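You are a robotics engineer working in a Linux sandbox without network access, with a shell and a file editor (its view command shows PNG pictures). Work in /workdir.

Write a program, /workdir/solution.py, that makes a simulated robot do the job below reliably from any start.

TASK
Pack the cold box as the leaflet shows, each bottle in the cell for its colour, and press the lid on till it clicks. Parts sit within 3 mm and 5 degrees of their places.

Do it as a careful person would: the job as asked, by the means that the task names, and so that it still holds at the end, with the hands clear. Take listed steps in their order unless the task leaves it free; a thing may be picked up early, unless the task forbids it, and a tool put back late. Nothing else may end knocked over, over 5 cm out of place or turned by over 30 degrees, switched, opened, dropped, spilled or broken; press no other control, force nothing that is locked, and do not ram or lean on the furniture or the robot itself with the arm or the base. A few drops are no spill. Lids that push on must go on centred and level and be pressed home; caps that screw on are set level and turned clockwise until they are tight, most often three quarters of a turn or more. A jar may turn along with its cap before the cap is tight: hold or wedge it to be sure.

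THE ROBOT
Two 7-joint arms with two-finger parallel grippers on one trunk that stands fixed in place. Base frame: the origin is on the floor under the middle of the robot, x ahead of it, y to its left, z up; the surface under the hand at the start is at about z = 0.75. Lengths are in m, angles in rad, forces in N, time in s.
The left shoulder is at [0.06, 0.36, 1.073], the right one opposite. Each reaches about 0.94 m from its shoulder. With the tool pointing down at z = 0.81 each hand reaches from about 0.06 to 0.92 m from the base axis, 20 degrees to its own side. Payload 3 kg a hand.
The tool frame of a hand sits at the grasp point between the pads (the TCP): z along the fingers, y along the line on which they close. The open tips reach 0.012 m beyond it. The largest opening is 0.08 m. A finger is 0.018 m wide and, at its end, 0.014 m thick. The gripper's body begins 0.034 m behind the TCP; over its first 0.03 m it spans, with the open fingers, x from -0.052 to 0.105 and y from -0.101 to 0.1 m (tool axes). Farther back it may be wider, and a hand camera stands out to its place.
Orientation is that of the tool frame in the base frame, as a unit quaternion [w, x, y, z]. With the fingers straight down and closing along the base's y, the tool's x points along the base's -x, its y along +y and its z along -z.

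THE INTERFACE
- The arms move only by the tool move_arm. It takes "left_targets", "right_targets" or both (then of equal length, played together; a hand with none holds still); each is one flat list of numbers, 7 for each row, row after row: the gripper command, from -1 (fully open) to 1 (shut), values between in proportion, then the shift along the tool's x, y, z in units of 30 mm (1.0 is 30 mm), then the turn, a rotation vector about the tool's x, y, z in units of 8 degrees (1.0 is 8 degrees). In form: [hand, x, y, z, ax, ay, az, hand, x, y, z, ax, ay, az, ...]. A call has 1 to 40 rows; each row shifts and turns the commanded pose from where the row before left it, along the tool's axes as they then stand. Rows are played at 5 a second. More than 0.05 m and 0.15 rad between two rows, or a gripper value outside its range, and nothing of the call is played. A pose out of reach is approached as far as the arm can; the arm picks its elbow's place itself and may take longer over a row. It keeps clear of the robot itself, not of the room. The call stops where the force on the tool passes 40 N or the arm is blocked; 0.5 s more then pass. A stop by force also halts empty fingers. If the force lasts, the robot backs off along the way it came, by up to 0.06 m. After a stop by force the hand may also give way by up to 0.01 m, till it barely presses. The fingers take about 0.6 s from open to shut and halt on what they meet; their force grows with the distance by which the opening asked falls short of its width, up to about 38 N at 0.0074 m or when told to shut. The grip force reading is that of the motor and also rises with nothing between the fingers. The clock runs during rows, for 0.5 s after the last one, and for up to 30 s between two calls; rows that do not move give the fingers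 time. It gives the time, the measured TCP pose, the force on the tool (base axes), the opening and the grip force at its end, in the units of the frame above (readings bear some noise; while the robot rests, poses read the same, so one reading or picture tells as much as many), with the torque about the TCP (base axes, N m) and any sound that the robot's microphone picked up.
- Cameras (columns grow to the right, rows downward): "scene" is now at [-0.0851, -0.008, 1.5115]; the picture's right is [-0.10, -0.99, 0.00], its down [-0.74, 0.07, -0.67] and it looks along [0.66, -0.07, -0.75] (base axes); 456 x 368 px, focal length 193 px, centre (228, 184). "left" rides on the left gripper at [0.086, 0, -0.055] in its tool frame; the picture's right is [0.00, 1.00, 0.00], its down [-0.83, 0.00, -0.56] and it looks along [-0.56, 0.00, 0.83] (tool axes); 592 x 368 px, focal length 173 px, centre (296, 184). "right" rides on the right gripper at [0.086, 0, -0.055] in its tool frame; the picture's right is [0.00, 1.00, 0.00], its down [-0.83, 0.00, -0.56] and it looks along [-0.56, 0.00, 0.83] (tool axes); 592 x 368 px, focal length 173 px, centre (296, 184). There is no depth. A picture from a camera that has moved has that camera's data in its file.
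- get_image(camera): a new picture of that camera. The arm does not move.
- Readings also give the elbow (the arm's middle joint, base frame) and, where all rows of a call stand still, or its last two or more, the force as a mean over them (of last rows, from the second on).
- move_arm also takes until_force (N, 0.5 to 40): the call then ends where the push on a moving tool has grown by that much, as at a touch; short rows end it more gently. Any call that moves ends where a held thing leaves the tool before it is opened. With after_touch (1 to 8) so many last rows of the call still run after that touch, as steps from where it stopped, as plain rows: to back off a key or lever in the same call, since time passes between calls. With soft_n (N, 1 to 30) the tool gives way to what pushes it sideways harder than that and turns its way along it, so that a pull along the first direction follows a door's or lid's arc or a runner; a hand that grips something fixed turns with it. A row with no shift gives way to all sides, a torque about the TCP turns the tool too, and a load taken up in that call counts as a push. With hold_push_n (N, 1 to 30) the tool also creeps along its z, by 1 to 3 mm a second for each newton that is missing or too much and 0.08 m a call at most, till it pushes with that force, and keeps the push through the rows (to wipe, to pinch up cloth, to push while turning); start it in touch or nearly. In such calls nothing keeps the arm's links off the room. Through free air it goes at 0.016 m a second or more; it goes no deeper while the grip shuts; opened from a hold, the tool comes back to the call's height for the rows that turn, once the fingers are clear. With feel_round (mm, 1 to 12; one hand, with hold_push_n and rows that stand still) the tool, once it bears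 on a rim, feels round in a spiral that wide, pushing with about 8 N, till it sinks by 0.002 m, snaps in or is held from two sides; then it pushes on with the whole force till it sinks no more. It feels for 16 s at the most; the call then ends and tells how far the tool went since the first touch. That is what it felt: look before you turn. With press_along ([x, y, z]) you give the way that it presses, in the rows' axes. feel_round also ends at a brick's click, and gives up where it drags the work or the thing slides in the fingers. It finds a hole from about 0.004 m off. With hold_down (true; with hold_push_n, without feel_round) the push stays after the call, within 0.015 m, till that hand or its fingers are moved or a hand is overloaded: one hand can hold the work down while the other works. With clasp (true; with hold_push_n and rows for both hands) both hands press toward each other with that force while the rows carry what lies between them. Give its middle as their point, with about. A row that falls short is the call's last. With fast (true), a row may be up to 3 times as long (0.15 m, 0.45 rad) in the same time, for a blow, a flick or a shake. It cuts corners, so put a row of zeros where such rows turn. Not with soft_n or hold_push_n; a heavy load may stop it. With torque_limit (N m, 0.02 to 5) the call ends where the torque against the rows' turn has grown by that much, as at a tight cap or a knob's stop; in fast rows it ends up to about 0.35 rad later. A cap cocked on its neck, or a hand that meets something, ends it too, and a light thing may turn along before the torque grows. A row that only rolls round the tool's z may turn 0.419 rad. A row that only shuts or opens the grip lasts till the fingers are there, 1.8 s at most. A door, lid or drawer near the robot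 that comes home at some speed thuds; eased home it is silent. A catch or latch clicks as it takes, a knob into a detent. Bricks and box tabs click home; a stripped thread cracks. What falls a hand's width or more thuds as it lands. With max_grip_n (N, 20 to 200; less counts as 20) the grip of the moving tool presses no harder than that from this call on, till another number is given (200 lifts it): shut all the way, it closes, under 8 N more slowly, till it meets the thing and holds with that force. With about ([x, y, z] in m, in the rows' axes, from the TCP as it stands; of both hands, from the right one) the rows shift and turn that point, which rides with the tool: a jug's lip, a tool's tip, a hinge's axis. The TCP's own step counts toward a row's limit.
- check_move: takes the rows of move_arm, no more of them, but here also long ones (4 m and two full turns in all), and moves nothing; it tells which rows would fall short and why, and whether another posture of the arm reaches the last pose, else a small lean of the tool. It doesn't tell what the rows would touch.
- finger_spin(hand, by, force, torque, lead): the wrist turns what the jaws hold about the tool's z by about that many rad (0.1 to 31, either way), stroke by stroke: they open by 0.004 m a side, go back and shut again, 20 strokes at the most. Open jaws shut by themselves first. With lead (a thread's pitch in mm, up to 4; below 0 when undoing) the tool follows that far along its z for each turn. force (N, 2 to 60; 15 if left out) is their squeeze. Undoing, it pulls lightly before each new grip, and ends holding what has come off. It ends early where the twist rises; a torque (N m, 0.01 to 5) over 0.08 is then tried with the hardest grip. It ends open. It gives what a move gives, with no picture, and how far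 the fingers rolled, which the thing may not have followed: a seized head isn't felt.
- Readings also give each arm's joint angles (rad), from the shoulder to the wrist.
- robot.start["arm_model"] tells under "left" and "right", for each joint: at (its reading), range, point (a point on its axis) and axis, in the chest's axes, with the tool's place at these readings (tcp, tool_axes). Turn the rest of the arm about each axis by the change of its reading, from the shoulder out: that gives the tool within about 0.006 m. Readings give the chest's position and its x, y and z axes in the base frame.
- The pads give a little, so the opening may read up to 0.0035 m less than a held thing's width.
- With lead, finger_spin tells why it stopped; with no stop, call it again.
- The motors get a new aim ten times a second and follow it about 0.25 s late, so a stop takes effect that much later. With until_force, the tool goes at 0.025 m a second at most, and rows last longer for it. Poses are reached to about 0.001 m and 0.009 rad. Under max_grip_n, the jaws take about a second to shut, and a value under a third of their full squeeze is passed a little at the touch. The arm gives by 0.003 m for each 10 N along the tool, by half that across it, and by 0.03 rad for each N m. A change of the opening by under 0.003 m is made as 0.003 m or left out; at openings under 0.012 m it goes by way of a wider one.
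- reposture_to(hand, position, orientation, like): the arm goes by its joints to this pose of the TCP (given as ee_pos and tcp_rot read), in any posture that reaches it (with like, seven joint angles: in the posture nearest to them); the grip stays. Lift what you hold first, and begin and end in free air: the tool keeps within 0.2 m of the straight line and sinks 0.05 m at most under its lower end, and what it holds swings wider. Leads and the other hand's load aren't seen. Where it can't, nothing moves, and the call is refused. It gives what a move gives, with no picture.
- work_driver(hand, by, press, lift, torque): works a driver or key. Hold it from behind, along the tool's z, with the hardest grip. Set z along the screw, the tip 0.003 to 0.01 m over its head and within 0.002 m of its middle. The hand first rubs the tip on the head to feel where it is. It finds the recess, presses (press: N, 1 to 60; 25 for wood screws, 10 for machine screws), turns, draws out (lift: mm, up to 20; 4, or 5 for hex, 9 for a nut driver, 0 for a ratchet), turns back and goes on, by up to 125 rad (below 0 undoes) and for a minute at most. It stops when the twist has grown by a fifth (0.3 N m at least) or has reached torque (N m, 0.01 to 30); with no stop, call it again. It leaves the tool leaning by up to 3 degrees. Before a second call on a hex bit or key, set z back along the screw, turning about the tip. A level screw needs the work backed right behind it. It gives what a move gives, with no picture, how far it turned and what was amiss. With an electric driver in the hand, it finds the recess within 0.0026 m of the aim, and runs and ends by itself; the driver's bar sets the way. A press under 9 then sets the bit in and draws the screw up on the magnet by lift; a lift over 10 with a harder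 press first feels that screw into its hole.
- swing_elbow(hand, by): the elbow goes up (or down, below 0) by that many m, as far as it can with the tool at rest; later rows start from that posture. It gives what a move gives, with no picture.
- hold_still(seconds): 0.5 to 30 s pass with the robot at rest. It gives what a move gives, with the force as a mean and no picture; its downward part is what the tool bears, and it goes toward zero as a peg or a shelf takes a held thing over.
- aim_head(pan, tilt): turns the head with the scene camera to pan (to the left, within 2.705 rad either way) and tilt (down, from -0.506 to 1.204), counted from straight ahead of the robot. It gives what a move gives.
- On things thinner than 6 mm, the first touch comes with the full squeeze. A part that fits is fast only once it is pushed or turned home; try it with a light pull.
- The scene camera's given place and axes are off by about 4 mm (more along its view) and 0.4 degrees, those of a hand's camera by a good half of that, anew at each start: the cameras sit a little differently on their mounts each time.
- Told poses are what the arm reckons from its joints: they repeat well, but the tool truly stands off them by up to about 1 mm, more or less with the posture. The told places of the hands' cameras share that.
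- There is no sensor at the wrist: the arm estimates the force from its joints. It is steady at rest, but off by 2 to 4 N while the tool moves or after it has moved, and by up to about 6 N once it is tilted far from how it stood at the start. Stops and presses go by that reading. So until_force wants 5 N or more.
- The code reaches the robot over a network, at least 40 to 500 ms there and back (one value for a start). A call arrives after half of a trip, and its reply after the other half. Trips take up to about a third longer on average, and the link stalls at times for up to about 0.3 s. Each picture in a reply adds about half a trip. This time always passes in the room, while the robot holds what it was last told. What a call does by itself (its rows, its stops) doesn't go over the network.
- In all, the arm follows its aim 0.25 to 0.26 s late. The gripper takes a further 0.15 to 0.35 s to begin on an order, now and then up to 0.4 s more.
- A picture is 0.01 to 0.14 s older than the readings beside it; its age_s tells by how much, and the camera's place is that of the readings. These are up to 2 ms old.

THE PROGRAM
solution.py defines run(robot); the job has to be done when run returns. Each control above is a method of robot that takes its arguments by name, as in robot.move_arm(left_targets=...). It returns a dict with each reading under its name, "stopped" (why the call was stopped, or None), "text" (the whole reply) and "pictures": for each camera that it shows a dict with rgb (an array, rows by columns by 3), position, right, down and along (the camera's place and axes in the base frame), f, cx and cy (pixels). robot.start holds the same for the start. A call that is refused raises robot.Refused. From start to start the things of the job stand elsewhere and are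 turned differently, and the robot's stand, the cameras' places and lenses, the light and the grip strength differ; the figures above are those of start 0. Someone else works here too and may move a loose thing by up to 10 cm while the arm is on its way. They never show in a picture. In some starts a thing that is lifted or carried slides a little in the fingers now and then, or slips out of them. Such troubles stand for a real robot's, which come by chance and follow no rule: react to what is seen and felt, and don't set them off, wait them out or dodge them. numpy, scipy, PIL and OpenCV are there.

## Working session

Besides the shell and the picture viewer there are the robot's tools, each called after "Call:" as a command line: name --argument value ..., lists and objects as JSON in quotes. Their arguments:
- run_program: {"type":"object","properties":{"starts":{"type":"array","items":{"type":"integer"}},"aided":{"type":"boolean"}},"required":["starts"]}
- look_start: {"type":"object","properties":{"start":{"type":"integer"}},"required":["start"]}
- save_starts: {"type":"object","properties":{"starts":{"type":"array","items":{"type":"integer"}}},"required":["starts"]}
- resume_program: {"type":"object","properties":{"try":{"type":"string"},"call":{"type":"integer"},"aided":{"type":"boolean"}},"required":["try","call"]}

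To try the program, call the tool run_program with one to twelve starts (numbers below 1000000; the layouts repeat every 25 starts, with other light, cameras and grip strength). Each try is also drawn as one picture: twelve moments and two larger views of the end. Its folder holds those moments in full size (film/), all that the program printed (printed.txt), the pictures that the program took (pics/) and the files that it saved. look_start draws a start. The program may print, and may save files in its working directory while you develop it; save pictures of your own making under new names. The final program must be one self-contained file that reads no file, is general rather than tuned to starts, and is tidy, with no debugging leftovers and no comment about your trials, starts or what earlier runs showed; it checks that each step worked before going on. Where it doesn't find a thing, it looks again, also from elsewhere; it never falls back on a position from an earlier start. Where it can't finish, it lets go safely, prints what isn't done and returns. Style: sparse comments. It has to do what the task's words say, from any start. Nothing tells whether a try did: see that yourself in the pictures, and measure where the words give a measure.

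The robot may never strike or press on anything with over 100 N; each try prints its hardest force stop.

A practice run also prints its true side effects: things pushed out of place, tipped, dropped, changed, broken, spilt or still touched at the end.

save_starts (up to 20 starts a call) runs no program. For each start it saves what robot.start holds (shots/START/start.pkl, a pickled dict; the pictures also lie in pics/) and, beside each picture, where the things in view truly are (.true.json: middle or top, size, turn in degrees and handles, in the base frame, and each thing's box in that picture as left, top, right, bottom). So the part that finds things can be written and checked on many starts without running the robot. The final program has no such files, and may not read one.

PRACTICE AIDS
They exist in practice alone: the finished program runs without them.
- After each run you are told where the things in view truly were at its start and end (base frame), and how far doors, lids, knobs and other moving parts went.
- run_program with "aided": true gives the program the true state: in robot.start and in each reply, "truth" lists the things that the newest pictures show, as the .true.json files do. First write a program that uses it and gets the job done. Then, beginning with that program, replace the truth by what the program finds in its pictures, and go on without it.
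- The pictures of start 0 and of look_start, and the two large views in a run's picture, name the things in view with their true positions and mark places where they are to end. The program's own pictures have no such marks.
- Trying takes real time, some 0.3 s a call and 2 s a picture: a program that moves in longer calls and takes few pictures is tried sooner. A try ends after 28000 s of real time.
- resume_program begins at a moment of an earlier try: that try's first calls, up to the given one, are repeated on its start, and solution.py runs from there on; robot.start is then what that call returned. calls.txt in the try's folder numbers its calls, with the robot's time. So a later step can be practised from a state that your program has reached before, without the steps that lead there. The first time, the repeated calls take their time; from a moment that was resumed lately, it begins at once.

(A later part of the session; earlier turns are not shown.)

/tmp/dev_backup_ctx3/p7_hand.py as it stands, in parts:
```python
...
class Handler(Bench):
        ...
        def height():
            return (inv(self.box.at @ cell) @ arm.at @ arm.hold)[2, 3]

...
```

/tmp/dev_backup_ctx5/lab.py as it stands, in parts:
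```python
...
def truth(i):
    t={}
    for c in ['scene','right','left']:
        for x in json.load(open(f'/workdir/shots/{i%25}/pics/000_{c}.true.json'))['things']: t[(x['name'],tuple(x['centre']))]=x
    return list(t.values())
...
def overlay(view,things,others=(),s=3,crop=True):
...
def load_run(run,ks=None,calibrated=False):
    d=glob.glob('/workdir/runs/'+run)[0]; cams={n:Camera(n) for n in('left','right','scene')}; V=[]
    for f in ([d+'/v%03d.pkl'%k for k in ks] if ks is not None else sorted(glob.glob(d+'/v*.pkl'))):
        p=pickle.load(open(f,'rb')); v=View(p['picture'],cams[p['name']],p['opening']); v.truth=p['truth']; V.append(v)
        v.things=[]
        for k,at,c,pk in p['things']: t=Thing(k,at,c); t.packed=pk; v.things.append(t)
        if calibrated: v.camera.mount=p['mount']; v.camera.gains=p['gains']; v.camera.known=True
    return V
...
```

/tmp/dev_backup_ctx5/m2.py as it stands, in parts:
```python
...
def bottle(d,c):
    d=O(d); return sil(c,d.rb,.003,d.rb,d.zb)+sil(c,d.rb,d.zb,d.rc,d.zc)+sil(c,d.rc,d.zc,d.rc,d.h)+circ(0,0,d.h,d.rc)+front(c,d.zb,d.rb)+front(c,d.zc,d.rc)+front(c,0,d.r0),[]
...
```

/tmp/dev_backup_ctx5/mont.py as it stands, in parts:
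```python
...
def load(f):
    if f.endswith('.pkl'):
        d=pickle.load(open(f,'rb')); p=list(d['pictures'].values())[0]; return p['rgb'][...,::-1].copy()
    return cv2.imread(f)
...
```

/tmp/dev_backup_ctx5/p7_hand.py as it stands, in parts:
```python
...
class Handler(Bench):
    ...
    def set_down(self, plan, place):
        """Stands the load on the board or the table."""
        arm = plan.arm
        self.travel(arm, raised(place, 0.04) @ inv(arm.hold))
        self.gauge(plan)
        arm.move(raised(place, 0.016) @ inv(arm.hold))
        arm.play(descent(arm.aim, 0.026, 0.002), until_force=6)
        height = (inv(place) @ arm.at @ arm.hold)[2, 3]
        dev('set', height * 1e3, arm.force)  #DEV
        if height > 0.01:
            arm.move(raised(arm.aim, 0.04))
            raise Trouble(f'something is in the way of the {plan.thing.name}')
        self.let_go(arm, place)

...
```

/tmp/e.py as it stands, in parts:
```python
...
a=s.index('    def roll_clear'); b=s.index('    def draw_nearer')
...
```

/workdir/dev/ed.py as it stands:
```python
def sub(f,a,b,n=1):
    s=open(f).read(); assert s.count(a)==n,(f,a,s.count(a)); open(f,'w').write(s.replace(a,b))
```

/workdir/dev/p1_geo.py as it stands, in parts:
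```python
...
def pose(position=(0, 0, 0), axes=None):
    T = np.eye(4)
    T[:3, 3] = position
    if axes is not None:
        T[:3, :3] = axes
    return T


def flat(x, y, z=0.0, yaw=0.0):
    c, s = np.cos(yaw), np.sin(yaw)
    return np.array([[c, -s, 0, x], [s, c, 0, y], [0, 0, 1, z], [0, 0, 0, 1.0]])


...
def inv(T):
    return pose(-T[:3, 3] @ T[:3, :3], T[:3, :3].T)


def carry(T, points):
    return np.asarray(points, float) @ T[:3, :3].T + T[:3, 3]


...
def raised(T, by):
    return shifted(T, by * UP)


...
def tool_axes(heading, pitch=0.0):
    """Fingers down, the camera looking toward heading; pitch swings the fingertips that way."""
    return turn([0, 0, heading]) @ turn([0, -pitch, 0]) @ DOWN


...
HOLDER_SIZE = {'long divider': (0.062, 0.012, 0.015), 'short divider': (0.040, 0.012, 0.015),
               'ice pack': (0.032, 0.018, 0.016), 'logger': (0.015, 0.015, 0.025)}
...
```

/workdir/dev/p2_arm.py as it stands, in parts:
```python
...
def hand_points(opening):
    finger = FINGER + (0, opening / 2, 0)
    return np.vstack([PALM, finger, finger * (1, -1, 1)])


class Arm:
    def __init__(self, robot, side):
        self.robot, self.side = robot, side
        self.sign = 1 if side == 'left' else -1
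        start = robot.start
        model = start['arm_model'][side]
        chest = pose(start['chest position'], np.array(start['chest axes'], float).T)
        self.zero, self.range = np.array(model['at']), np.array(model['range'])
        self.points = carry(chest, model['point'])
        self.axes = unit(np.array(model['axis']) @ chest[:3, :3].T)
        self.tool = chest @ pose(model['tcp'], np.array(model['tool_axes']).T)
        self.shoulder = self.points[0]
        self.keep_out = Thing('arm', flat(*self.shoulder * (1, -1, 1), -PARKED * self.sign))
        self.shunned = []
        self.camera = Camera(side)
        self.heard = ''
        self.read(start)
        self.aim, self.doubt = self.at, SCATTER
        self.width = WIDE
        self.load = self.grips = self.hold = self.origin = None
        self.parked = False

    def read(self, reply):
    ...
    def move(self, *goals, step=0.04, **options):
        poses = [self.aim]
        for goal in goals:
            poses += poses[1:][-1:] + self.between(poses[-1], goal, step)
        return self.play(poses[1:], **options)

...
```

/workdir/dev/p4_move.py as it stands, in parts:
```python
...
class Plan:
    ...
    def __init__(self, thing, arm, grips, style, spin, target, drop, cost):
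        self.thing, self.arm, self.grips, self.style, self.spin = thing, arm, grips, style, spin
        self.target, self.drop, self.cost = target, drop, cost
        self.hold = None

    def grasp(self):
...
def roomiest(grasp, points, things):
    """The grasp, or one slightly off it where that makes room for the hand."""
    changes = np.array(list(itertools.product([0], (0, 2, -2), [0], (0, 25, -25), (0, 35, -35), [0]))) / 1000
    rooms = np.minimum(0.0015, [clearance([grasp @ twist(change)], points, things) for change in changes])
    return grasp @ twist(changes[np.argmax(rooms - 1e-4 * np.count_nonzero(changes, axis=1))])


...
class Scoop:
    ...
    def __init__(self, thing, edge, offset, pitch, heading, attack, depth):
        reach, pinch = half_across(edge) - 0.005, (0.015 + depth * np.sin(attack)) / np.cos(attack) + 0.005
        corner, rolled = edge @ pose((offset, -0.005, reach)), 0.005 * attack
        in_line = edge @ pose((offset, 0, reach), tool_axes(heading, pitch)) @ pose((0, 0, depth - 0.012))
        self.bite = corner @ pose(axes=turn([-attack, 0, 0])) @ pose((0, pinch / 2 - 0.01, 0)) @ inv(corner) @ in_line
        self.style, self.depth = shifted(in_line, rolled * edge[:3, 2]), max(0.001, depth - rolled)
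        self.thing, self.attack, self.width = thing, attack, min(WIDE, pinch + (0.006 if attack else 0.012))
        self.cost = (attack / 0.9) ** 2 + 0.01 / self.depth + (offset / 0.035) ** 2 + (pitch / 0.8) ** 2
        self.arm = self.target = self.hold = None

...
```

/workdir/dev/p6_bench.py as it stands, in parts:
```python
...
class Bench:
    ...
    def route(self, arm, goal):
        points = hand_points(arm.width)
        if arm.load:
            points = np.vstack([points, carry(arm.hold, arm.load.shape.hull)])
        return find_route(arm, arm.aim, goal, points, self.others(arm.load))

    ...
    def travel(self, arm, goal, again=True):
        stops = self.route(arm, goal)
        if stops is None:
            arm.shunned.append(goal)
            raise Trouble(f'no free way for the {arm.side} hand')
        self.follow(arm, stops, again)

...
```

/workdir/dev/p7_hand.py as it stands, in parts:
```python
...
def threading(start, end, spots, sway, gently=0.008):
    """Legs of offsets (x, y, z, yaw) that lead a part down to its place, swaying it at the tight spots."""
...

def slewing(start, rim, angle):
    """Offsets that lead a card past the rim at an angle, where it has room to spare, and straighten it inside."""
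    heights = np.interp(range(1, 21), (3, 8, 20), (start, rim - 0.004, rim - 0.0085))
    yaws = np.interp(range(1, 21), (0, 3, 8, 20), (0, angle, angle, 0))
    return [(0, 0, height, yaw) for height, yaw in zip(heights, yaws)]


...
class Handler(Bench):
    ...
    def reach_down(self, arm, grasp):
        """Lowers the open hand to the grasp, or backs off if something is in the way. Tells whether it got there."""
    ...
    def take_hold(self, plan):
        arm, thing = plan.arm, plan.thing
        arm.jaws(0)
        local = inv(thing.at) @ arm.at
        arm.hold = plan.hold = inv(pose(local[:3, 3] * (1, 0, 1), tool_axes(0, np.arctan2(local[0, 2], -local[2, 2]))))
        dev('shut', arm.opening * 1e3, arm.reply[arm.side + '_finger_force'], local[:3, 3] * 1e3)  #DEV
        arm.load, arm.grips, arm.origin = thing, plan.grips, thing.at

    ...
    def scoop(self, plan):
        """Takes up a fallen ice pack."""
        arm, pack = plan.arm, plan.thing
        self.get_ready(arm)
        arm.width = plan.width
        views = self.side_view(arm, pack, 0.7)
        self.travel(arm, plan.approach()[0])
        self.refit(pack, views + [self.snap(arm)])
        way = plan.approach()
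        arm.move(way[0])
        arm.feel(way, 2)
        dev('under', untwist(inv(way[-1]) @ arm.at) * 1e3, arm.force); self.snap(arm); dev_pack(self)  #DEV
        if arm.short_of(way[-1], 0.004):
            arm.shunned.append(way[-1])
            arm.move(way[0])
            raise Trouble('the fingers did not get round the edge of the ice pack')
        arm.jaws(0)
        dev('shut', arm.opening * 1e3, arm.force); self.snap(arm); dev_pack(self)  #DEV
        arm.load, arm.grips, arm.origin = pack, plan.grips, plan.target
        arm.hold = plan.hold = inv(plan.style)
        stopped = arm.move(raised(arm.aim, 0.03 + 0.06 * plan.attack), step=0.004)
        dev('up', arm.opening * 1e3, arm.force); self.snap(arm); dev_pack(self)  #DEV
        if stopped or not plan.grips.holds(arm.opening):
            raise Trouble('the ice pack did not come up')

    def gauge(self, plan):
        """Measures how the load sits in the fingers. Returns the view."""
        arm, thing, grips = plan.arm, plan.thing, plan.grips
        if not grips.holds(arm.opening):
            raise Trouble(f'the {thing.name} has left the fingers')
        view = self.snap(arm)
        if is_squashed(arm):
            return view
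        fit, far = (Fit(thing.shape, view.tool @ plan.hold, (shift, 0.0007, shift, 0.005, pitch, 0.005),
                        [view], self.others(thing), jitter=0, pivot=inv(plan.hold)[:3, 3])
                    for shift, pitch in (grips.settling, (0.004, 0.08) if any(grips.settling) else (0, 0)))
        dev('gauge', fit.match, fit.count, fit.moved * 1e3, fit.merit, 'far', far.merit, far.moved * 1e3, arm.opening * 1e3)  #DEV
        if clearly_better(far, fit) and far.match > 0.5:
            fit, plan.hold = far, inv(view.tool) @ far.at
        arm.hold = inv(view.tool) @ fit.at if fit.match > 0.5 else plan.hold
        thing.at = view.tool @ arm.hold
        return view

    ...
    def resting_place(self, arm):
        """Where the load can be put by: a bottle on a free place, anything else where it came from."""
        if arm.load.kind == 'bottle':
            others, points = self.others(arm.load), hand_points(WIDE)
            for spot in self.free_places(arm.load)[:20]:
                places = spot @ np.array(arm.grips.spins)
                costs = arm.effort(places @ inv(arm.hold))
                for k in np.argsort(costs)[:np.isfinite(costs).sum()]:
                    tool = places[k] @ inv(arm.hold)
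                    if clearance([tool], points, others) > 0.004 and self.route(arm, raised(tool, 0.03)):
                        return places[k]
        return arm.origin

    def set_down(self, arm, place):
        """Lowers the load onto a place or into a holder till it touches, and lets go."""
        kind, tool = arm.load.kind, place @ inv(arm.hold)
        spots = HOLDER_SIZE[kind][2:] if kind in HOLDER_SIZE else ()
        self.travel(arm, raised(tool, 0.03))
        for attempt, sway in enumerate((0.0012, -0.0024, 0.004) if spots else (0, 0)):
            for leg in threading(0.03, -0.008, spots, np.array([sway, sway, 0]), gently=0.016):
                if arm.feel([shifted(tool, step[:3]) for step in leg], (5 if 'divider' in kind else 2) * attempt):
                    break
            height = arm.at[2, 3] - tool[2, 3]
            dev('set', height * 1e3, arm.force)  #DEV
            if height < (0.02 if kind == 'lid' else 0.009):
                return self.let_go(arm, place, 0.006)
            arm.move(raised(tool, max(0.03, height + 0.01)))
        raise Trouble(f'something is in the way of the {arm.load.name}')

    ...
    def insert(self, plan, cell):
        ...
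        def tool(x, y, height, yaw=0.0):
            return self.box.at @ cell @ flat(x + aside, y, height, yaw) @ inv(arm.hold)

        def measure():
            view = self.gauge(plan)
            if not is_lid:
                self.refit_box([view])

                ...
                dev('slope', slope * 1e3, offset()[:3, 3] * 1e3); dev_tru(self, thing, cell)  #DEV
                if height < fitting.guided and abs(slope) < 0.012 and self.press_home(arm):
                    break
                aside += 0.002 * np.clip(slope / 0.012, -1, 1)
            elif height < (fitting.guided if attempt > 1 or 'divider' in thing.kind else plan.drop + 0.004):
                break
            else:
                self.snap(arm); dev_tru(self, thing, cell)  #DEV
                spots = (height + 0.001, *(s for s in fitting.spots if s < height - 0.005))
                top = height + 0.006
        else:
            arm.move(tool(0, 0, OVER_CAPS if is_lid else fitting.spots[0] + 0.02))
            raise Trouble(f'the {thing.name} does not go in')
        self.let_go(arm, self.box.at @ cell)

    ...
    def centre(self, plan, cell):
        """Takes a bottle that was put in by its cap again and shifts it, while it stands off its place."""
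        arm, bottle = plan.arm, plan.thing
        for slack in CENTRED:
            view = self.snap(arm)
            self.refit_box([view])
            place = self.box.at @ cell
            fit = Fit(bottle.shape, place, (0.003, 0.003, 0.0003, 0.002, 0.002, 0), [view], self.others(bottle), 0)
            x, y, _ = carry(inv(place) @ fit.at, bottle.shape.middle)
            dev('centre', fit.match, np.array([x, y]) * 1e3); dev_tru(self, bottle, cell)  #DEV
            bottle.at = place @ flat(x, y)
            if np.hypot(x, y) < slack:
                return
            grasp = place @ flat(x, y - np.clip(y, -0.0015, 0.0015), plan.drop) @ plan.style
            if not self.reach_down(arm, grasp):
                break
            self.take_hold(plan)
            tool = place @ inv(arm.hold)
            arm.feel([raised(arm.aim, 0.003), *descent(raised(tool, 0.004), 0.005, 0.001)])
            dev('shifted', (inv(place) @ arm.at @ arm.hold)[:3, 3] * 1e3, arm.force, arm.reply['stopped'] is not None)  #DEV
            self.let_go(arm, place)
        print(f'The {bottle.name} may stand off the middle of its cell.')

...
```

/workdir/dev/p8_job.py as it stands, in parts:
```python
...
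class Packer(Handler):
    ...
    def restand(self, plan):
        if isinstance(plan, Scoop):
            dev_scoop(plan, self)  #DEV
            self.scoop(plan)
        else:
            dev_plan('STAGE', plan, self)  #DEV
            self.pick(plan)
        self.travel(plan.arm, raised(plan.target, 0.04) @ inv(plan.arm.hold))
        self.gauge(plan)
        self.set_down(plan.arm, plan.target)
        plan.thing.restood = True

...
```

Call:
run_program --starts '[147,148,149,150,151,152]' --aided true

```text
start 147: the program ran to its end; ended at 753 s after 391 calls; force stops 0; side effects: none; picture: runs/062_start147/film.png
truly, at the start (base frame, m): long divider middle [0.708, 0.183, 0.787], turned -135.0 degrees; short divider middle [0.714, 0.269, 0.787], turned -135.0 degrees; short divider middle [0.622, 0.177, 0.787], turned -135.0 degrees; ice pack middle [0.504, 0.012, 0.802], turned -135.0 degrees; ice pack middle [0.448, -0.044, 0.802], turned -135.0 degrees; pink yoghurt bottle middle [0.487, -0.307, 0.796], turned 21.0 degrees; yellow yoghurt bottle middle [0.467, -0.141, 0.805], turned 166.0 degrees; green yoghurt bottle middle [0.562, -0.053, 0.805], turned -37.0 degrees; yellow yoghurt bottle middle [0.672, -0.119, 0.805], turned 149.0 degrees; green yoghurt bottle middle [0.582, -0.193, 0.805], turned -26.0 degrees; pink yoghurt bottle middle [0.534, 0.098, 0.805], turned -34.0 degrees; temperature logger middle [0.575, 0.069, 0.803], turned -135.0 degrees; cold box lid middle [0.957, 0.311, 0.795], turned -80.0 degrees; cold box leaflet middle [0.694, -0.338, 0.883], turned -135.0 degrees
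truly, at the end (base frame, m): cold box lid middle [0.776, 0.074, 0.869], turned 45.0 degrees
Trying again: the pink bottle did not come up.
The box is packed and shut.

start 148: the program ran to its end; ended at 651 s after 364 calls; force stops 0; side effects: none; picture: runs/062_start148/film.png
truly, at the start (base frame, m): long divider middle [0.421, 0.53, 0.787], turned -90.0 degrees; short divider middle [0.365, 0.595, 0.787], turned -90.0 degrees; short divider middle [0.365, 0.465, 0.787], turned -90.0 degrees; ice pack middle [0.398, 0.265, 0.802], turned -90.0 degrees; ice pack middle [0.398, 0.185, 0.802], turned -90.0 degrees; pink yoghurt bottle middle [0.586, 0.225, 0.805], turned -90.0 degrees; yellow yoghurt bottle middle [0.508, 0.15, 0.805], turned -90.0 degrees; green yoghurt bottle middle [0.498, 0.255, 0.805], turned 3.0 degrees; yellow yoghurt bottle middle [0.586, 0.3, 0.805], turned -90.0 degrees; green yoghurt bottle middle [0.613, 0.04, 0.796], turned -51.0 degrees; pink yoghurt bottle middle [0.425, 0.131, 0.805], turned -126.0 degrees; temperature logger middle [0.408, 0.355, 0.803], turned -90.0 degrees; cold box lid middle [0.543, 0.841, 0.795], turned 82.0 degrees; cold box middle [0.545, 0.5, 0.801], turned -90.0 degrees; packing board middle [0.483, 0.5, 0.767], turned -90.0 degrees
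truly, at the end (base frame, m): cold box lid middle [0.545, 0.501, 0.869], turned 90.0 degrees; cold box middle [0.545, 0.501, 0.801], turned -90.0 degrees; packing board middle [0.483, 0.5, 0.767], turned -90.0 degrees
Trying again: the left hand did not get through (stopped in row 11 (left hand): the held thing left the tool; the commanded pose is now the measured one).
The box is packed and shut.

start 149: the program ran to its end; ended at 617 s after 332 calls; force stops 0; side effects: none; picture: runs/062_start149/film.png
truly, at the start (base frame, m): long divider middle [0.672, 0.077, 0.787], turned -135.0 degrees; short divider middle [0.679, 0.163, 0.787], turned -135.0 degrees; short divider middle [0.587, 0.071, 0.787], turned -135.0 degrees; ice pack middle [0.469, -0.094, 0.802], turned -135.0 degrees; ice pack middle [0.412, -0.151, 0.802], turned -135.0 degrees; pink yoghurt bottle middle [0.574, -0.255, 0.805], turned -135.0 degrees; yellow yoghurt bottle middle [0.438, -0.257, 0.805], turned -11.0 degrees; green yoghurt bottle middle [0.583, -0.125, 0.805], turned -40.0 degrees; yellow yoghurt bottle middle [0.627, -0.202, 0.805], turned -135.0 degrees; green yoghurt bottle middle [0.417, -0.353, 0.771], turned 134.0 degrees; pink yoghurt bottle middle [0.339, -0.175, 0.805], turned -127.0 degrees; temperature logger middle [0.54, -0.037, 0.803], turned -135.0 degrees; cold box lid middle [0.91, 0.21, 0.795], turned 135.0 degrees; cold box leaflet middle [0.651, -0.442, 0.883], turned -136.0 degrees; cold box middle [0.739, -0.032, 0.801], turned -135.0 degrees; packing board middle [0.695, 0.012, 0.767], turned -135.0 degrees
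truly, at the end (base frame, m): cold box lid middle [0.738, -0.033, 0.869], turned -135.0 degrees; cold box leaflet middle [0.651, -0.442, 0.883], turned -136.0 degrees
The box is packed and shut.

start 150: the program ran to its end; ended at 755 s after 378 calls; force stops 0; side effects: none; picture: runs/062_start150/film.png
truly, at the start (base frame, m): long divider middle [0.672, 0.148, 0.787], turned -135.0 degrees; short divider middle [0.679, 0.233, 0.787], turned -135.0 degrees; short divider middle [0.587, 0.142, 0.787], turned -135.0 degrees; ice pack middle [0.469, -0.023, 0.802], turned -135.0 degrees; ice pack middle [0.412, -0.08, 0.802], turned -135.0 degrees; pink yoghurt bottle middle [0.531, -0.285, 0.805], turned 46.0 degrees; yellow yoghurt bottle middle [0.392, -0.272, 0.771], turned -47.0 degrees; green yoghurt bottle middle [0.621, -0.109, 0.805], turned -3.0 degrees; yellow yoghurt bottle middle [0.62, -0.269, 0.796], turned -132.0 degrees; green yoghurt bottle middle [0.417, -0.336, 0.796], turned 30.0 degrees; pink yoghurt bottle middle [0.518, -0.129, 0.805], turned -135.0 degrees; temperature logger middle [0.54, 0.033, 0.803], turned -135.0 degrees; cold box lid middle [0.953, 0.33, 0.795], turned 4.0 degrees; cold box leaflet middle [0.659, -0.373, 0.883], turned -135.0 degrees; packing board middle [0.695, 0.083, 0.767], turned -135.0 degrees; cold box middle [0.739, 0.039, 0.801], turned -135.0 degrees
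truly, at the end (base frame, m): cold box lid middle [0.74, 0.039, 0.869], turned 45.0 degrees; cold box leaflet middle [0.659, -0.373, 0.883], turned -135.0 degrees
The box is packed and shut.

start 151: the program ran to its end; ended at 496 s after 282 calls; force stops 0; side effects: none; picture: runs/062_start151/film.png
truly, at the start (base frame, m): long divider middle [0.421, 0.48, 0.787], turned -90.0 degrees; short divider middle [0.365, 0.545, 0.787], turned -90.0 degrees; short divider middle [0.365, 0.415, 0.787], turned -90.0 degrees; ice pack middle [0.398, 0.215, 0.802], turned -90.0 degrees; ice pack middle [0.398, 0.135, 0.802], turned -90.0 degrees; pink yoghurt bottle middle [0.603, 0.009, 0.796], turned -171.0 degrees; yellow yoghurt bottle middle [0.569, 0.172, 0.805], turned 2.0 degrees; green yoghurt bottle middle [0.493, 0.198, 0.805], turned -84.0 degrees; yellow yoghurt bottle middle [0.586, 0.25, 0.805], turned -90.0 degrees; green yoghurt bottle middle [0.586, 0.1, 0.805], turned -90.0 degrees; pink yoghurt bottle middle [0.419, 0.062, 0.805], turned 99.0 degrees; temperature logger middle [0.408, 0.305, 0.803], turned -90.0 degrees; cold box lid middle [0.468, 0.782, 0.795], turned 94.0 degrees; packing board middle [0.483, 0.45, 0.767], turned -90.0 degrees; cold box middle [0.545, 0.45, 0.801], turned -90.0 degrees; cold box leaflet middle [0.78, 0.102, 0.883], turned -90.0 degrees
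truly, at the end (base frame, m): long divider middle [0.546, 0.452, 0.803], turned -90.0 degrees; short divider middle [0.546, 0.476, 0.803], turned 180.0 degrees; short divider middle [0.545, 0.427, 0.803], turned 180.0 degrees; ice pack middle [0.398, 0.096, 0.779], turned -90.0 degrees; ice pack middle [0.547, 0.558, 0.818], turned -90.0 degrees; pink yoghurt bottle middle [0.603, 0.009, 0.796], turned -171.0 degrees; yellow yoghurt bottle middle [0.569, 0.172, 0.805], turned 2.0 degrees; green yoghurt bottle middle [0.493, 0.198, 0.805], turned -84.0 degrees; yellow yoghurt bottle middle [0.586, 0.25, 0.805], turned -90.0 degrees; green yoghurt bottle middle [0.586, 0.1, 0.805], turned -90.0 degrees; pink yoghurt bottle middle [0.419, -0.011, 0.771], turned -179.0 degrees; temperature logger middle [0.408, 0.305, 0.803], turned -90.0 degrees; cold box lid middle [0.468, 0.782, 0.795], turned 94.0 degrees; cold box middle [0.546, 0.451, 0.801], turned -90.0 degrees; packing board middle [0.483, 0.45, 0.767], turned -90.0 degrees; cold box leaflet middle [0.78, 0.102, 0.883], turned -90.0 degrees
Trying again: the left hand did not get through (stopped in row 4 (left hand): the held thing left the tool; the commanded pose is now the measured one).
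Trying again: something is in the way of the ice pack.
Trying again: something is in the way of the ice pack.
Trying again: something is in the way of the ice pack.
Trying again: something is in the way of the ice pack.
Trying again: something is in the way of the ice pack.
Trying again: something is in the way of the ice pack.
Trying again: something is in the way of the ice pack.
Trying again: something is in the way of the ice pack.
Stopped: something is in the way of the ice pack. Not done: ice pack, logger, pink bottle, yellow bottle, green bottle, yellow bottle, green bottle, pink bottle, lid.

start 152: the program ran to its end; ended at 728 s after 350 calls; force stops 1, the hardest at 41 N; side effects: none; picture: runs/062_start152/film.png
truly, at the start (base frame, m): long divider middle [0.743, 0.148, 0.787], turned -135.0 degrees; short divider middle [0.75, 0.233, 0.787], turned -135.0 degrees; short divider middle [0.658, 0.141, 0.787], turned -135.0 degrees; ice pack middle [0.54, -0.023, 0.802], turned -135.0 degrees; ice pack middle [0.483, -0.08, 0.802], turned -135.0 degrees; pink yoghurt bottle middle [0.667, -0.202, 0.805], turned 78.0 degrees; yellow yoghurt bottle middle [0.585, -0.136, 0.805], turned -133.0 degrees; green yoghurt bottle middle [0.408, -0.087, 0.805], turned 170.0 degrees; yellow yoghurt bottle middle [0.734, -0.148, 0.805], turned 36.0 degrees; green yoghurt bottle middle [0.599, -0.274, 0.805], turned -135.0 degrees; pink yoghurt bottle middle [0.624, -0.059, 0.805], turned 39.0 degrees; temperature logger middle [0.61, 0.033, 0.803], turned -135.0 degrees; cold box lid middle [0.964, 0.318, 0.795], turned -95.0 degrees; cold box leaflet middle [0.736, -0.375, 0.883], turned -135.0 degrees; packing board middle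 [0.766, 0.083, 0.767], turned -135.0 degrees; cold box middle [0.81, 0.039, 0.801], turned -135.0 degrees
truly, at the end (base frame, m): cold box lid middle [0.811, 0.039, 0.869], turned -135.0 degrees
The box is packed and shut.
```

```bash
cd /workdir/dev; cat /tmp/r43.txt; python t51.py '062_*'; grep -h -A1 -E ' (centre|shifted) ' /workdir/runs/062_start14[78]/log.txt | grep -E 'centre|shifted|true' | cut -c1-75 | head -70
```

```text
054_start119 6 min 0.45 yellow miss [] extra [('yellow', array([458., -21.,  12.]))] 
048_start104 6 min 0.57 green miss [] extra [] 
037_start89 6 min 0.58 yellow miss [] extra [] 
033_start33 6 min 0.59 yellow miss [] extra [] 
037_start79 6 min 0.59 green miss [] extra [] 
059_start32 6 min 0.59 yellow miss [('pink', array([-51.,  26.,  62.]))] extra [('pink', array([ 126., -270.,   12.]))] LEAFLET None
037_start85 6 min 0.60 yellow miss [] extra [] 
056_start129 6 min 0.60 green miss [] extra [] 
75
059_start32 6 min 0.59 yellow miss [('pink', array([-51.,  26.,  62.]))] extra [('pink', array([ 126., -270.,   12.]))] LEAFLET None
054_start119 6 min 0.45 yellow miss [] extra [('yellow', array([458., -21.,  12.]))] 
62_start147 -1.0,-1.1| -0.0,-0.3|  0.3, 1.1|  1.1, 0.3|  0.7,-1.8|  0.3, 0.3| [0.776, 0.074, 0.801] -135.0
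62_start148  0.6, 0.2|  0.0, 0.2| -0.6,-0.8|  1.6, 0.8|  0.0,-1.2| -0.6,-0.2| [0.545, 0.501, 0.801] -90.0
62_start149 -2.4, 0.4| -0.7,-1.1| -1.8,-1.1|  0.4, 1.1| -1.4, 0.3| -0.4, 1.1| [0.738, -0.033, 0.801] -135.0
62_start150 -1.0, 0.4| -1.4, 1.1| -0.4,-1.1| -1.7, 0.3|  0.7, 1.1|  0.3, 1.8| [0.74, 0.039, 0.801] -135.0
62_start151          |          |          |          |          |          | [0.546, 0.451, 0.801] -90.0
62_start152  0.4, 0.4|  0.0, 1.1|  0.3, 1.1|  1.1, 0.3|  0.7, 1.1|  1.0, 1.1| [0.811, 0.039, 0.801] -135.0
bottle 30 mean [-0.13  0.23] sd [0.96 0.88] r pct [1.2 1.8 2.4 2.5] tilt max 0.0
ice pack 11 mean [-0.48  0.22] sd [0.57 0.64] r pct [0.9 1.4 1.7 1.7] tilt max 0.0
short 12 mean [-0.2   0.12] sd [0.66 0.49] r pct [0.7 1.2 1.6 1.6] tilt max 0.0
long 6 mean [-0.12  0.05] sd [0.49 0.64] r pct [1. 1. 1. 1.] tilt max 0.0
logger 5 mean [-0.21  0.05] sd [0.29 0.54] r pct [0.8 0.8 0.9 0.9] tilt max 0.0
0 [-0.7   0.05] [1.1  0.55]
1 [-0.42  0.19] [0.57 0.82]
2 [-0.44 -0.15] [0.78 1.  ]
3 [0.49 0.58] [1.17 0.3 ]
4 [ 0.14 -0.11] [0.82 1.17]
5 [0.13 0.8 ] [0.58 0.67]
368.9 #175 v49 centre 0.847 [2.5 3.1]
368.9 #175 v49    true [2.2 3.2 -0.0] tilt 0 span -0 boxerr [-0.9 -0.5 0.1 
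377.1 #179 v49 shifted [0.5 0.7 -0.5] [-1.4 -1.3 0.6] False
380.4 #182 v50 centre 0.824 [0.3 1.8]
380.4 #182 v50    true [0.6 1.7 -0.0] tilt 0 span -0 boxerr [-0.9 -0.4 0.1 
388.9 #186 v50 shifted [0.2 0.6 -0.7] [-1.7 -0.4 1.8] False
392.7 #189 v51 centre 0.834 [0.2 1.6]
392.7 #189 v51    true [0.6 1.7 -0.0] tilt 0 span -0 boxerr [-0.9 -0.4 0.2 
417.9 #205 v56 centre 0.871 [4.2 0.0]
417.9 #205 v56    true [3.8 0.2 -0.0] tilt 0 span -0 boxerr [-1.0 -0.1 -0.0
425.9 #209 v56 shifted [0.8 0.4 -0.1] [-1.5 -2.4 0.0] False
429.3 #212 v57 centre 0.846 [0.7 -0.4]
429.3 #212 v57    true [0.8 0.2 -0.0] tilt 0 span -0 boxerr [-0.9 0.1 0.1 2
454.8 #228 v62 centre 0.881 [2.5 -2.2]
454.8 #228 v62    true [2.5 -1.0 -0.0] tilt 0 span -0 boxerr [-0.8 0.1 0.1 
462.7 #232 v62 shifted [1.2 0.2 -0.1] [0.8 -2.5 0.5] False
465.7 #235 v63 centre 0.854 [1.5 -1.7]
465.7 #235 v63    true [1.5 -1.0 -0.0] tilt 0 span -0 boxerr [-0.9 0.2 -0.1
473.3 #239 v63 shifted [1.5 0.1 -0.2] [-0.4 -1.7 -0.7] False
476.3 #242 v64 centre 0.822 [1.5 -1.7]
476.3 #242 v64    true [1.5 -1.0 -0.0] tilt 0 span -0 boxerr [-1.1 0.2 -0.1
483.9 #246 v64 shifted [0.4 0.0 -0.4] [-0.4 -1.4 -1.3] False
487.3 #249 v65 centre 0.841 [0.6 -1.5]
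487.3 #249 v65    true [0.5 -2.0 -0.0] tilt 0 span -0 boxerr [-0.4 0.8 -0.2
513.5 #265 v70 centre 0.877 [0.2 -3.0]
513.5 #265 v70    true [0.5 -4.0 -0.0] tilt 0 span -0 boxerr [-0.2 0.7 -0.1
521.5 #269 v70 shifted [0.4 0.0 0.0] [-0.3 -0.5 0.0] False
524.5 #272 v71 centre 0.863 [0.1 -1.5]
524.5 #272 v71    true [1.0 -1.8 -0.0] tilt 0 span -0 boxerr [-0.3 0.9 -0.0
549.3 #288 v76 centre 0.838 [-1.0 0.1]
549.3 #288 v76    true [-0.8 -0.2 -0.0] tilt 0 span -0 boxerr [-0.3 0.8 0.1
611.1 #328 v89 centre 0.823 [4.4 -0.8]
611.1 #328 v89    true [4.0 -0.5 -0.0] tilt 0 span -0 boxerr [-0.5 1.1 -0.0
619.2 #332 v89 shifted [1.0 -0.2 -0.1] [0.6 -0.7 0.7] False
622.2 #335 v90 centre 0.811 [1.2 -1.1]
622.2 #335 v90    true [1.0 -1.5 -0.0] tilt 0 span -0 boxerr [-0.3 1.1 -0.0
326.1 #166 v46 centre 0.844 [-1.5 -1.3]
326.1 #166 v46    true [-1.2 -1.3 -0.0] tilt 0 span -0 boxerr [-0.0 -0.5 0.
333.5 #170 v46 shifted [-0.1 -0.1 -0.5] [-0.7 0.4 1.2] False
336.6 #173 v47 centre 0.873 [-0.2 -0.7]
336.6 #173 v47    true [0.0 -0.6 -0.0] tilt 0 span -0 boxerr [0.2 -0.6 0.4 
360.4 #189 v52 centre 0.826 [2.2 0.5]
360.4 #189 v52    true [1.6 -0.1 -0.0] tilt 0 span -0 boxerr [-0.2 -0.5 0.2
367.8 #193 v52 shifted [0.4 -0.8 -0.2] [-0.1 -0.4 -1.4] False
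370.9 #196 v53 centre 0.889 [0.4 0.8]
370.9 #196 v53    true [0.1 -0.1 -0.0] tilt 0 span -0 boxerr [0.2 -0.2 0.4 
454.1 #242 v66 centre 0.816 [0.5 2.3]
454.1 #242 v66    true [1.3 2.4 0.0] tilt 0 span -0 boxerr [-0.1 -0.4 0.2 2
461.6 #246 v66 shifted [-0.0 -0.3 -0.2] [-4.1 -0.3 0.3] False
464.5 #249 v67 centre 0.837 [-0.1 1.2]
464.5 #249 v67    true [-0.1 1.0 0.0] tilt 0 span -0 boxerr [0.0 -0.2 0.5 2
500.5 #272 v74 centre 0.862 [1.8 -2.7]
500.5 #272 v74    true [1.6 -2.8 0.0] tilt 0 span -0 boxerr [0.2 -0.2 0.4 1
507.9 #276 v74 shifted [0.5 -0.6 -0.2] [-1.9 1.8 2.6] False
510.7 #279 v75 centre 0.872 [0.4 -1.4]
510.7 #279 v75    true [0.8 -2.3 0.0] tilt 0 span -0 boxerr [0.2 -0.2 0.4 0
548.6 #303 v80 centre 0.809 [-0.7 1.4]
548.6 #303 v80    true [-0.8 0.8 -0.0] tilt 0 span -0 boxerr [0.2 -0.0 0.3 
573.6 #319 v85 centre 0.835 [0.6 2.5]
573.6 #319 v85    true [0.3 2.0 -0.0] tilt 0 span -0 boxerr [-0.2 0.1 0.1 4
580.9 #323 v85 shifted [0.8 -0.2 -0.1] [-2.1 1.4 1.1] False
583.8 #326 v86 centre 0.745 [1.0 1.4]
583.8 #326 v86    true [1.0 1.3 -0.0] tilt 0 span -0 boxerr [-0.1 0.1 0.1 3
591.1 #330 v86 shifted [1.0 -0.7 -0.3] [-2.1 0.7 0.3] False
594.1 #333 v87 centre 0.706 [0.9 1.1]
594.1 #333 v87    true [0.3 0.6 -0.0] tilt 0 span -0 boxerr [-0.2 0.2 0.1 3
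```

```bash
cd /workdir/runs; grep -n -A60 'left the tool' 062_start151/log.txt | grep -v -E 'steady|bottle (pink|green|yellow)' | cut -c1-210 | head -60
```

```text
55:236.3 #121 v34 STOP stopped in row 4 (left hand): the held thing left the tool; the commanded pose is now the measured one
56:236.3 #121 v34 TROUBLE the left hand did not get through (stopped in row 4 (left hand): the held thing left the tool; the commanded pose is now the measured one)
57-265.7 #141 v41 still ice pack 0.401 470
58-265.7 #141 v41 fallen ice pack 0.972 506 [202.7 -146.0 28.3] [-1.0 0.0 0.1]
59-265.7 #141 v41    pack [203.6 -146.5 28.9] tilt 82 z [13.0 45.0]
60-265.7 #141 v41 still logger 0.954 175
67-265.7 #141 v41 SCOOP right cost 3.71 attack 57 style [-52.0 0.0 43.0] [1.0 0.0 0.0] tcp [203.7 -176.3 35.7] z [-0.1 0.5 -0.8] to [315.0 -147.0 49.0] putz [0.0 -0.0 -1.0]
68-287.6 #148 v44 calib 0.02 0.923 -1.07 [-0.4 -0.0 4.7 -0.2 3.4 3.0]
69-287.6 #148 v44 calib 0.0006 0.922 -0.0762 [-0.6 0.7 4.1 -0.4 3.2 3.1]
70-292.5 #152 v46 refit ice pack [85.5 91.3] 236 [0.8 0.7 0.9 -0.6 2.1 -2.1] 137 139 1
71-296.5 #154 v46 under [-0.4 0.2 -0.9 -0.3 -0.3 0.9] [-1.5 -0.5 2.8]
72-296.5 #155 v47    pack [203.6 -146.5 28.9] tilt 82 z [13.0 45.0]
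73-298.2 #156 v47 shut 41.2 [0.4 -0.9 13.7]
74-298.2 #157 v48    pack [202.6 -140.5 31.9] tilt 83 z [12.0 52.0]
75-303.5 #158 v48 up 19.8 [-0.9 0.3 -2.5]
76-303.5 #159 v49    pack [200.6 -144.5 81.9] tilt 84 z [33.0 131.0]
77-311.0 #161 v50 gauge 0.527 118 [2.5 -1.3 -2.0 -3.0 -60.5 -17.3] 13 far 17.1 [-4.1 -0.4 0.0 -2.1 -145.0 -6.6] 19.8
78-315.1 #163 v50 set 16.6 [1.8 0.7 -1.4]
79-327.0 #167 v50 set -0.0314 [1.5 1.0 -0.3]
80-330.0 #169 v50 SCOOP right cost 0.765 attack 15 style [0.0 0.0 7.7] [-0.0 0.0 1.0] tcp [316.1 -179.2 49.0] z [-0.3 1.0 -0.0] to [315.0 -147.0 43.0] putz [0.0 -0.0 -1.0]
81-348.9 #173 v52 refit ice pack [93.3 93.4] 210 [1.7 1.8 -2.8 12.5 0.3 -4.4] 126 135 1
82-352.9 #175 v52 under [0.2 -0.1 0.1 -2.6 3.8 -3.2] [0.3 1.1 -1.9]
83-352.9 #176 v53    pack [314.6 -150.7 48.9] tilt 90 z [0.0 98.0]
84-354.6 #177 v53 shut 23.2 [-0.9 -3.0 0.3]
85-354.6 #178 v54    pack [314.6 -149.7 48.9] tilt 90 z [0.0 98.0]
86-357.7 #179 v54 up 19.8 [0.0 1.2 -4.5]
87-357.7 #180 v55    pack [305.6 -149.7 92.9] tilt 92 z [43.0 143.0]
88-368.1 #183 v56 gauge 0.954 105 [-0.8 0.4 -1.6 -9.8 30.5 -3.6] 68.4 far 70 [-1.6 0.4 -2.9 -9.8 36.9 -3.3] 19.8
89-371.7 #185 v56 set 23.4 [2.9 0.6 -0.5]
90-374.1 #187 v56 set 23.7 [1.5 1.6 1.5]
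91-381.0 #190 v56 set 23.4 [1.2 0.3 2.1]
92-381.8 #191 v56 TROUBLE something is in the way of the ice pack
93-382.8 #193 v57    true [-0.7 -0.8 7.1] tilt 179 span -0 boxerr [-0.3 0.8 -0.1 0.0 -0.6 -2.7]
94-386.4 #196 v57 set 23 [1.9 0.7 0.2]
95-389.1 #198 v57 set 23.5 [1.8 -0.3 0.8]
96-391.9 #200 v57 set 23.3 [2.1 0.3 0.2]
97-392.7 #201 v57 TROUBLE something is in the way of the ice pack
98-393.8 #203 v58    true [-0.9 -1.0 7.0] tilt 179 span 1 boxerr [-0.3 0.8 -0.1 0.0 -0.6 -2.7]
99-396.4 #205 v58 set 23.4 [3.4 0.6 -0.7]
100-399.2 #207 v58 set 23.3 [2.2 0.2 -0.2]
101-406.3 #210 v58 set 23.3 [1.2 0.3 1.0]
102-407.1 #211 v58 TROUBLE something is in the way of the ice pack
103-408.2 #213 v59    true [-0.9 -0.8 7.8] tilt 180 span -0 boxerr [-0.3 0.8 -0.1 0.0 -0.6 -2.7]
104-411.6 #216 v59 set 23.4 [1.5 0.6 0.3]
105-414.4 #218 v59 set 23.2 [1.5 1.6 1.4]
106-417.2 #220 v59 set 23.3 [1.6 0.5 0.9]
107-418.0 #221 v59 TROUBLE something is in the way of the ice pack
108-419.1 #223 v60    true [-0.7 -1.1 7.5] tilt 180 span -0 boxerr [-0.3 0.8 -0.1 0.0 -0.6 -2.7]
109-421.7 #225 v60 set 23.4 [1.1 1.7 0.3]
110-424.4 #227 v60 set 23.4 [0.9 -0.3 0.2]
111-431.4 #230 v60 set 23.5 [1.7 -0.7 0.4]
112-432.1 #231 v60 TROUBLE something is in the way of the ice pack
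113-433.2 #233 v61    true [-0.8 -1.0 7.1] tilt 179 span -0 boxerr [-0.3 0.8 -0.1 0.0 -0.6 -2.7]
114-436.0 #235 v61 set 23.3 [2.7 -0.8 1.1]
115-438.6 #237 v61 set 23.1 [2.0 1.3 1.4]
116-441.4 #239 v61 set 23.2 [0.8 0.9 1.1]
```

```bash
cd /workdir/dev; cat > t61.py <<'E'
from lab import *
ims=[]
for k in (56,57):
    v=load_run('062_start151',[k],True)[0]; w=load_run('062_start151',[57],True)[0]
    T=v.truth['things'] if isinstance(v.truth,dict) else v.truth
    tp=min([t for t in T if t['name']=='ice pack'],key=lambda t:np.linalg.norm(np.array(t['centre'])-v.tool[:3,3])); print(tp,carry(inv(v.tool),tp['centre'])*1e3)
    p=[t for t in w.things if t.kind=='ice pack' and not t.packed][0]
    hold=inv(load_run('062_start151',[56],True)[0].tool)@p.at; p.at=v.tool@hold; print(carry(hold,p.shape.middle)*1e3)
    ims.append(cv2.resize(overlay(v,[p],[],s=3,crop=False),None,fx=.55,fy=.55,interpolation=cv2.INTER_AREA))
cv2.imwrite('/workdir/v/a.png',np.hstack(ims))
E
python t61.py
```

```text
{'name': 'ice pack', 'centre': [0.398, 0.135, 0.843], 'size': [0.02, 0.098, 0.086], 'yaw': 90.0, 'tilt': 178, 'foot_top_z': [0.799, 0.887]} [ 1.71342197 -1.16190597 33.33537152]
[-0.3106885  -0.74196583 33.67853223]
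{'name': 'ice pack', 'centre': [0.399, 0.136, 0.838], 'size': [0.02, 0.098, 0.086], 'yaw': 90.0, 'tilt': 179, 'foot_top_z': [0.795, 0.881]} [ 0.91921445 -0.58712418 39.74038215]
[-0.3106885  -0.74196583 33.67853223]
```

```bash
cd /workdir/dev; grep -n '\.hold\b' p*.py | grep -v 'arm.hold' ; grep -n 'plan.hold\|gauge(' p*.py; python - <<'E'
from ed import sub
sub('p2_arm.py',"self.load = self.grips = self.hold = self.origin = None","self.load = self.grips = self.origin = self.hold = self.first_hold = None",1)
sub('p4_move.py',"""        self.target, self.drop, self.cost = target, drop, cost
        self.hold = None
""","""        self.target, self.drop, self.cost = target, drop, cost
""",1)
sub('p4_move.py',"self.arm = self.target = self.hold = None","self.arm = self.target = None",1)
sub('p7_hand.py',"""        arm.hold = plan.hold = inv(pose(local[:3, 3] * (1, 0, 1), tool_axes(0, np.arctan2(local[0, 2], -local[2, 2]))))
""","""        pitch = np.arctan2(local[0, 2], -local[2, 2])
        arm.hold = arm.first_hold = inv(pose(local[:3, 3] * (1, 0, 1), tool_axes(0, pitch)))
""",1)
sub('p7_hand.py',"arm.hold = plan.hold = inv(plan.style)","arm.hold = arm.first_hold = inv(plan.style)",1)
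sub('p7_hand.py',"""    def gauge(self, plan):
        \"\"\"Measures how the load sits in the fingers. Returns the view.\"\"\"
        arm, thing, grips = plan.arm, plan.thing, plan.grips
""","""    def gauge(self, arm):
        \"\"\"Measures how the load sits in the fingers. Returns the view.\"\"\"
        thing, grips = arm.load, arm.grips
""",1)
s=open('p7_hand.py').read().replace('plan.hold','arm.first_hold').replace('self.gauge(plan)','self.gauge(arm)'); open('p7_hand.py','w').write(s)
sub('p7_hand.py',"""        kind, tool = arm.load.kind, place @ inv(arm.hold)
        spots = HOLDER_SIZE[kind][2:] if kind in HOLDER_SIZE else ()
        self.travel(arm, raised(tool, 0.03))
        for attempt, sway in enumerate((0.0012, -0.0024, 0.004) if spots else (0, 0)):
            for leg in threading(0.03, -0.008, spots, np.array([sway, sway, 0]), gently=0.016):
""","""        kind, top = arm.load.kind, 0.03
        spots = rims = HOLDER_SIZE[kind][2:] if kind in HOLDER_SIZE else ()
        self.travel(arm, raised(place, top + 0.008) @ inv(arm.hold))
        for attempt, sway in enumerate((0.0012, -0.0024, 0.004) if rims else (0, 0)):
            self.gauge(arm)
            tool = place @ inv(arm.hold)
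            arm.move(raised(tool, top))
            for leg in threading(top, -0.008, spots, np.array([sway, sway, 0]), gently=0.016):
""",1)
sub('p7_hand.py',"""            arm.move(raised(tool, max(0.03, height + 0.01)))
        raise""","""            top, spots = max(top, height + 0.01), rims and tight_spots(height, rims)
            arm.move(raised(tool, top))
        raise""",1)
sub('p7_hand.py',"""                spots = (height + 0.001, *(s for s in fitting.spots if s < height - 0.005))
                top = height + 0.006
""","""                top, spots = height + 0.006, tight_spots(height, fitting.spots)
""",1)
sub('p7_hand.py',"""def slewing(""","""def tight_spots(stuck, known):
    \"\"\"Where to sway a part that has stuck at some height.\"\"\"
    return (stuck + 0.001, *(spot for spot in known if spot < stuck - 0.005))


def slewing(""",1)
sub('p8_job.py',"""        self.travel(plan.arm, raised(plan.target, 0.04) @ inv(plan.arm.hold))
        self.gauge(plan)
""","",1)
sub('p7_hand.py',"""            grasp = place @ flat(x, y - np.clip(y, -0.0015, 0.0015), plan.drop) @ plan.style
            if not self.reach_down(arm, grasp):
""","""            grasp = raised(bottle.at, plan.drop) @ plan.style
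            if not self.reach_down(arm, roomiest(grasp, hand_points(arm.width), self.things)):
""",1)
E
grep -n -A22 'def gauge' p7_hand.py
```

```text
p2_arm.py:44:        self.load = self.grips = self.hold = self.origin = None
p4_move.py:129:        self.hold = None
p4_move.py:230:        self.arm = self.target = self.hold = None
p7_hand.py:167:        fit, far = (Fit(thing.shape, view.tool @ plan.hold, (shift, 0.0007, shift, 0.005, pitch, 0.005),
p7_hand.py:168:                        [view], self.others(thing), jitter=0, pivot=inv(plan.hold)[:3, 3])
p7_hand.py:172:            fit, plan.hold = far, inv(view.tool) @ far.at
p7_hand.py:95:        arm.hold = plan.hold = inv(pose(local[:3, 3] * (1, 0, 1), tool_axes(0, np.arctan2(local[0, 2], -local[2, 2]))))
p7_hand.py:153:        arm.hold = plan.hold = inv(plan.style)
p7_hand.py:159:    def gauge(self, plan):
p7_hand.py:167:        fit, far = (Fit(thing.shape, view.tool @ plan.hold, (shift, 0.0007, shift, 0.005, pitch, 0.005),
p7_hand.py:168:                        [view], self.others(thing), jitter=0, pivot=inv(plan.hold)[:3, 3])
p7_hand.py:172:            fit, plan.hold = far, inv(view.tool) @ far.at
p7_hand.py:173:        arm.hold = inv(view.tool) @ fit.at if fit.match > 0.5 else plan.hold
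p7_hand.py:257:            view = self.gauge(plan)
p7_hand.py:290:                self.gauge(plan)
p8_job.py:78:        self.gauge(plan)
165:    def gauge(self, arm):
166-        """Measures how the load sits in the fingers. Returns the view."""
167-        thing, grips = arm.load, arm.grips
168-        if not grips.holds(arm.opening):
169-            raise Trouble(f'the {thing.name} has left the fingers')
170-        view = self.snap(arm)
171-        if is_squashed(arm):
172-            return view
173-        fit, far = (Fit(thing.shape, view.tool @ arm.first_hold, (shift, 0.0007, shift, 0.005, pitch, 0.005),
174-                        [view], self.others(thing), jitter=0, pivot=inv(arm.first_hold)[:3, 3])
175-                    for shift, pitch in (grips.settling, (0.004, 0.08) if any(grips.settling) else (0, 0)))
176-        dev('gauge', fit.match, fit.count, fit.moved * 1e3, fit.merit, 'far', far.merit, far.moved * 1e3, arm.opening * 1e3)  #DEV
177-        if clearly_better(far, fit) and far.match > 0.5:
178-            fit, arm.first_hold = far, inv(view.tool) @ far.at
179-        arm.hold = inv(view.tool) @ fit.at if fit.match > 0.5 else arm.first_hold
180-        thing.at = view.tool @ arm.hold
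181-        return view
182-
183-    def refit_box(self, views):
184-        """Measures the box as this posture of the arm sees it."""
185-        spread = (0.0015, 0.0015, 0.001, 0.003, 0.003, 0.005)
186-        fit = Fit(self.box.shape, self.board.at, spread, views, self.others(self.box), jitter=0)
187-        if fit.match > 0.5 and fit.count > 80:
```

```bash
cd /workdir/dev; python - <<'E'
from ed import sub
sub('p7_hand.py',"self.travel(arm, raised(place, top + 0.008) @ inv(arm.hold))","self.travel(arm, raised(place, 0.04) @ inv(arm.hold))",1)
sub('p7_hand.py',"self.route(arm, raised(tool, 0.03))","self.route(arm, raised(tool, 0.04))",1)
E
cat res.py; cat slip.py; sed -n 185,195p /workdir/runs/062_start151/calls.txt | cut -c1-150
```

```text
# ---- development only: go on from a view of an earlier run
def _survey(self):
    import glob
    restore(self, RUN, K)
    d = glob.glob('/workdir/runs/' + RUN)[0]
    k = [int(l.split()[2][1:]) for l in open(d + '/log.txt') if ' read ' in l][0]
    p = _pk.load(open(d + '/v%03d.pkl' % k, 'rb'))
    cam = [a.camera for a in self.arms if a.side == p['name']][0]
    for t in self.things:
        if t.kind in ('bottle', 'ice pack', 'logger', 'long divider', 'short divider') and abs(carry(inv(self.box.at), t.at[:3, 3]) - (0, 0, FLOOR)).dot((0, 0, 1)) < .008 and support(self.board, t.middle()) == FLOOR: t.packed = True
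    self.skip = sum(t.packed for t in self.things)
    SETUP(self)
    return read_leaflet(self.leaflet, View(p['picture'], cam, p['opening']))
_pack = Packer.pack
def _pack2(self, name, cell):
    if self.skip: self.skip -= 1; return
    _pack(self, name, cell)
    self.left = getattr(self, 'left', STEPS_MORE) - 1
    if not self.left: dev('ENOUGH'); raise SystemExit
Packer.survey, Packer.pack = _survey, _pack2
STEPS_MORE = 99
def SETUP(self): pass

# ---- development only: made-up slips
import random as _rnd
_S = dict(load=None, left=None, rng=None, counts={})
_ga = Rec.__getattr__
def _slipping(s, k):
    g = _ga(s, k)
    if k != 'move_arm': return g
    def h(**kw):
        if _S['rng'] is None: _S['rng'] = _rnd.Random(str(s.start['left_ee_pos']) + str(s.start['pictures']['scene']['f']) + SEED)
        side = 'left' if 'left_targets' in kw else 'right'
        arm = [a for a in s.bench.arms if a.side == side][0]; rows = kw[side + '_targets']; n = len(rows) // 7
        if arm.load is None: _S['load'] = None
        elif arm.load is not _S['load']:
            _S['load'] = arm.load; key = (arm.load.kind, len(s.bench.to_do)); r = _S['rng']
            _S['left'] = r.choice([2, 3, 4, 5, 6, 7, 8, 9, 10, 12, 14, 17]) if r.random() < ODDS.get(arm.load.kind, 0) and _S['counts'].get(key, 0) < 1 else None
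            if _S['left']: _S['counts'][key] = 1
        if arm.load is None or not _S['left'] or len(kw) > 1: return g(**kw)
        if _S['left'] > n: _S['left'] -= n; return g(**kw)
        m, _S['left'] = _S['left'], None
        rows = (rows + [1.0] + [0.0] * 6 + [1.0] + [0.0] * 6 + [1.0] + [0.0] * 6)[:7 * (m + 2)]
        for j in range(m - 1, m + 2): rows[7 * j] = 1 - 2 * (arm.grips.width + 0.005) / WIDE
        g(**{side + '_targets': rows[:280]})
        out = g(**{side + '_targets': ([1.0] + [0.0] * 6) * 4})
        out['stopped'] = 'made-up: the held thing left the tool'; dev('STOP row %d' % m, out['stopped'])
        return out
    return h
Rec.__getattr__ = _slipping
ODDS = {'bottle': 0.6, 'ice pack': 0.3, 'lid': 0.5}
SEED = 'a'
185 371.7 s move_arm
186 372.5 s move_arm
187 374.1 s move_arm
188 374.9 s move_arm
189 376.6 s move_arm
190 381.0 s move_arm
191 381.8 s move_arm
192 382.8 s hold_still
193 382.9 s get_image
194 383.8 s move_arm
195 384.6 s move_arm
```

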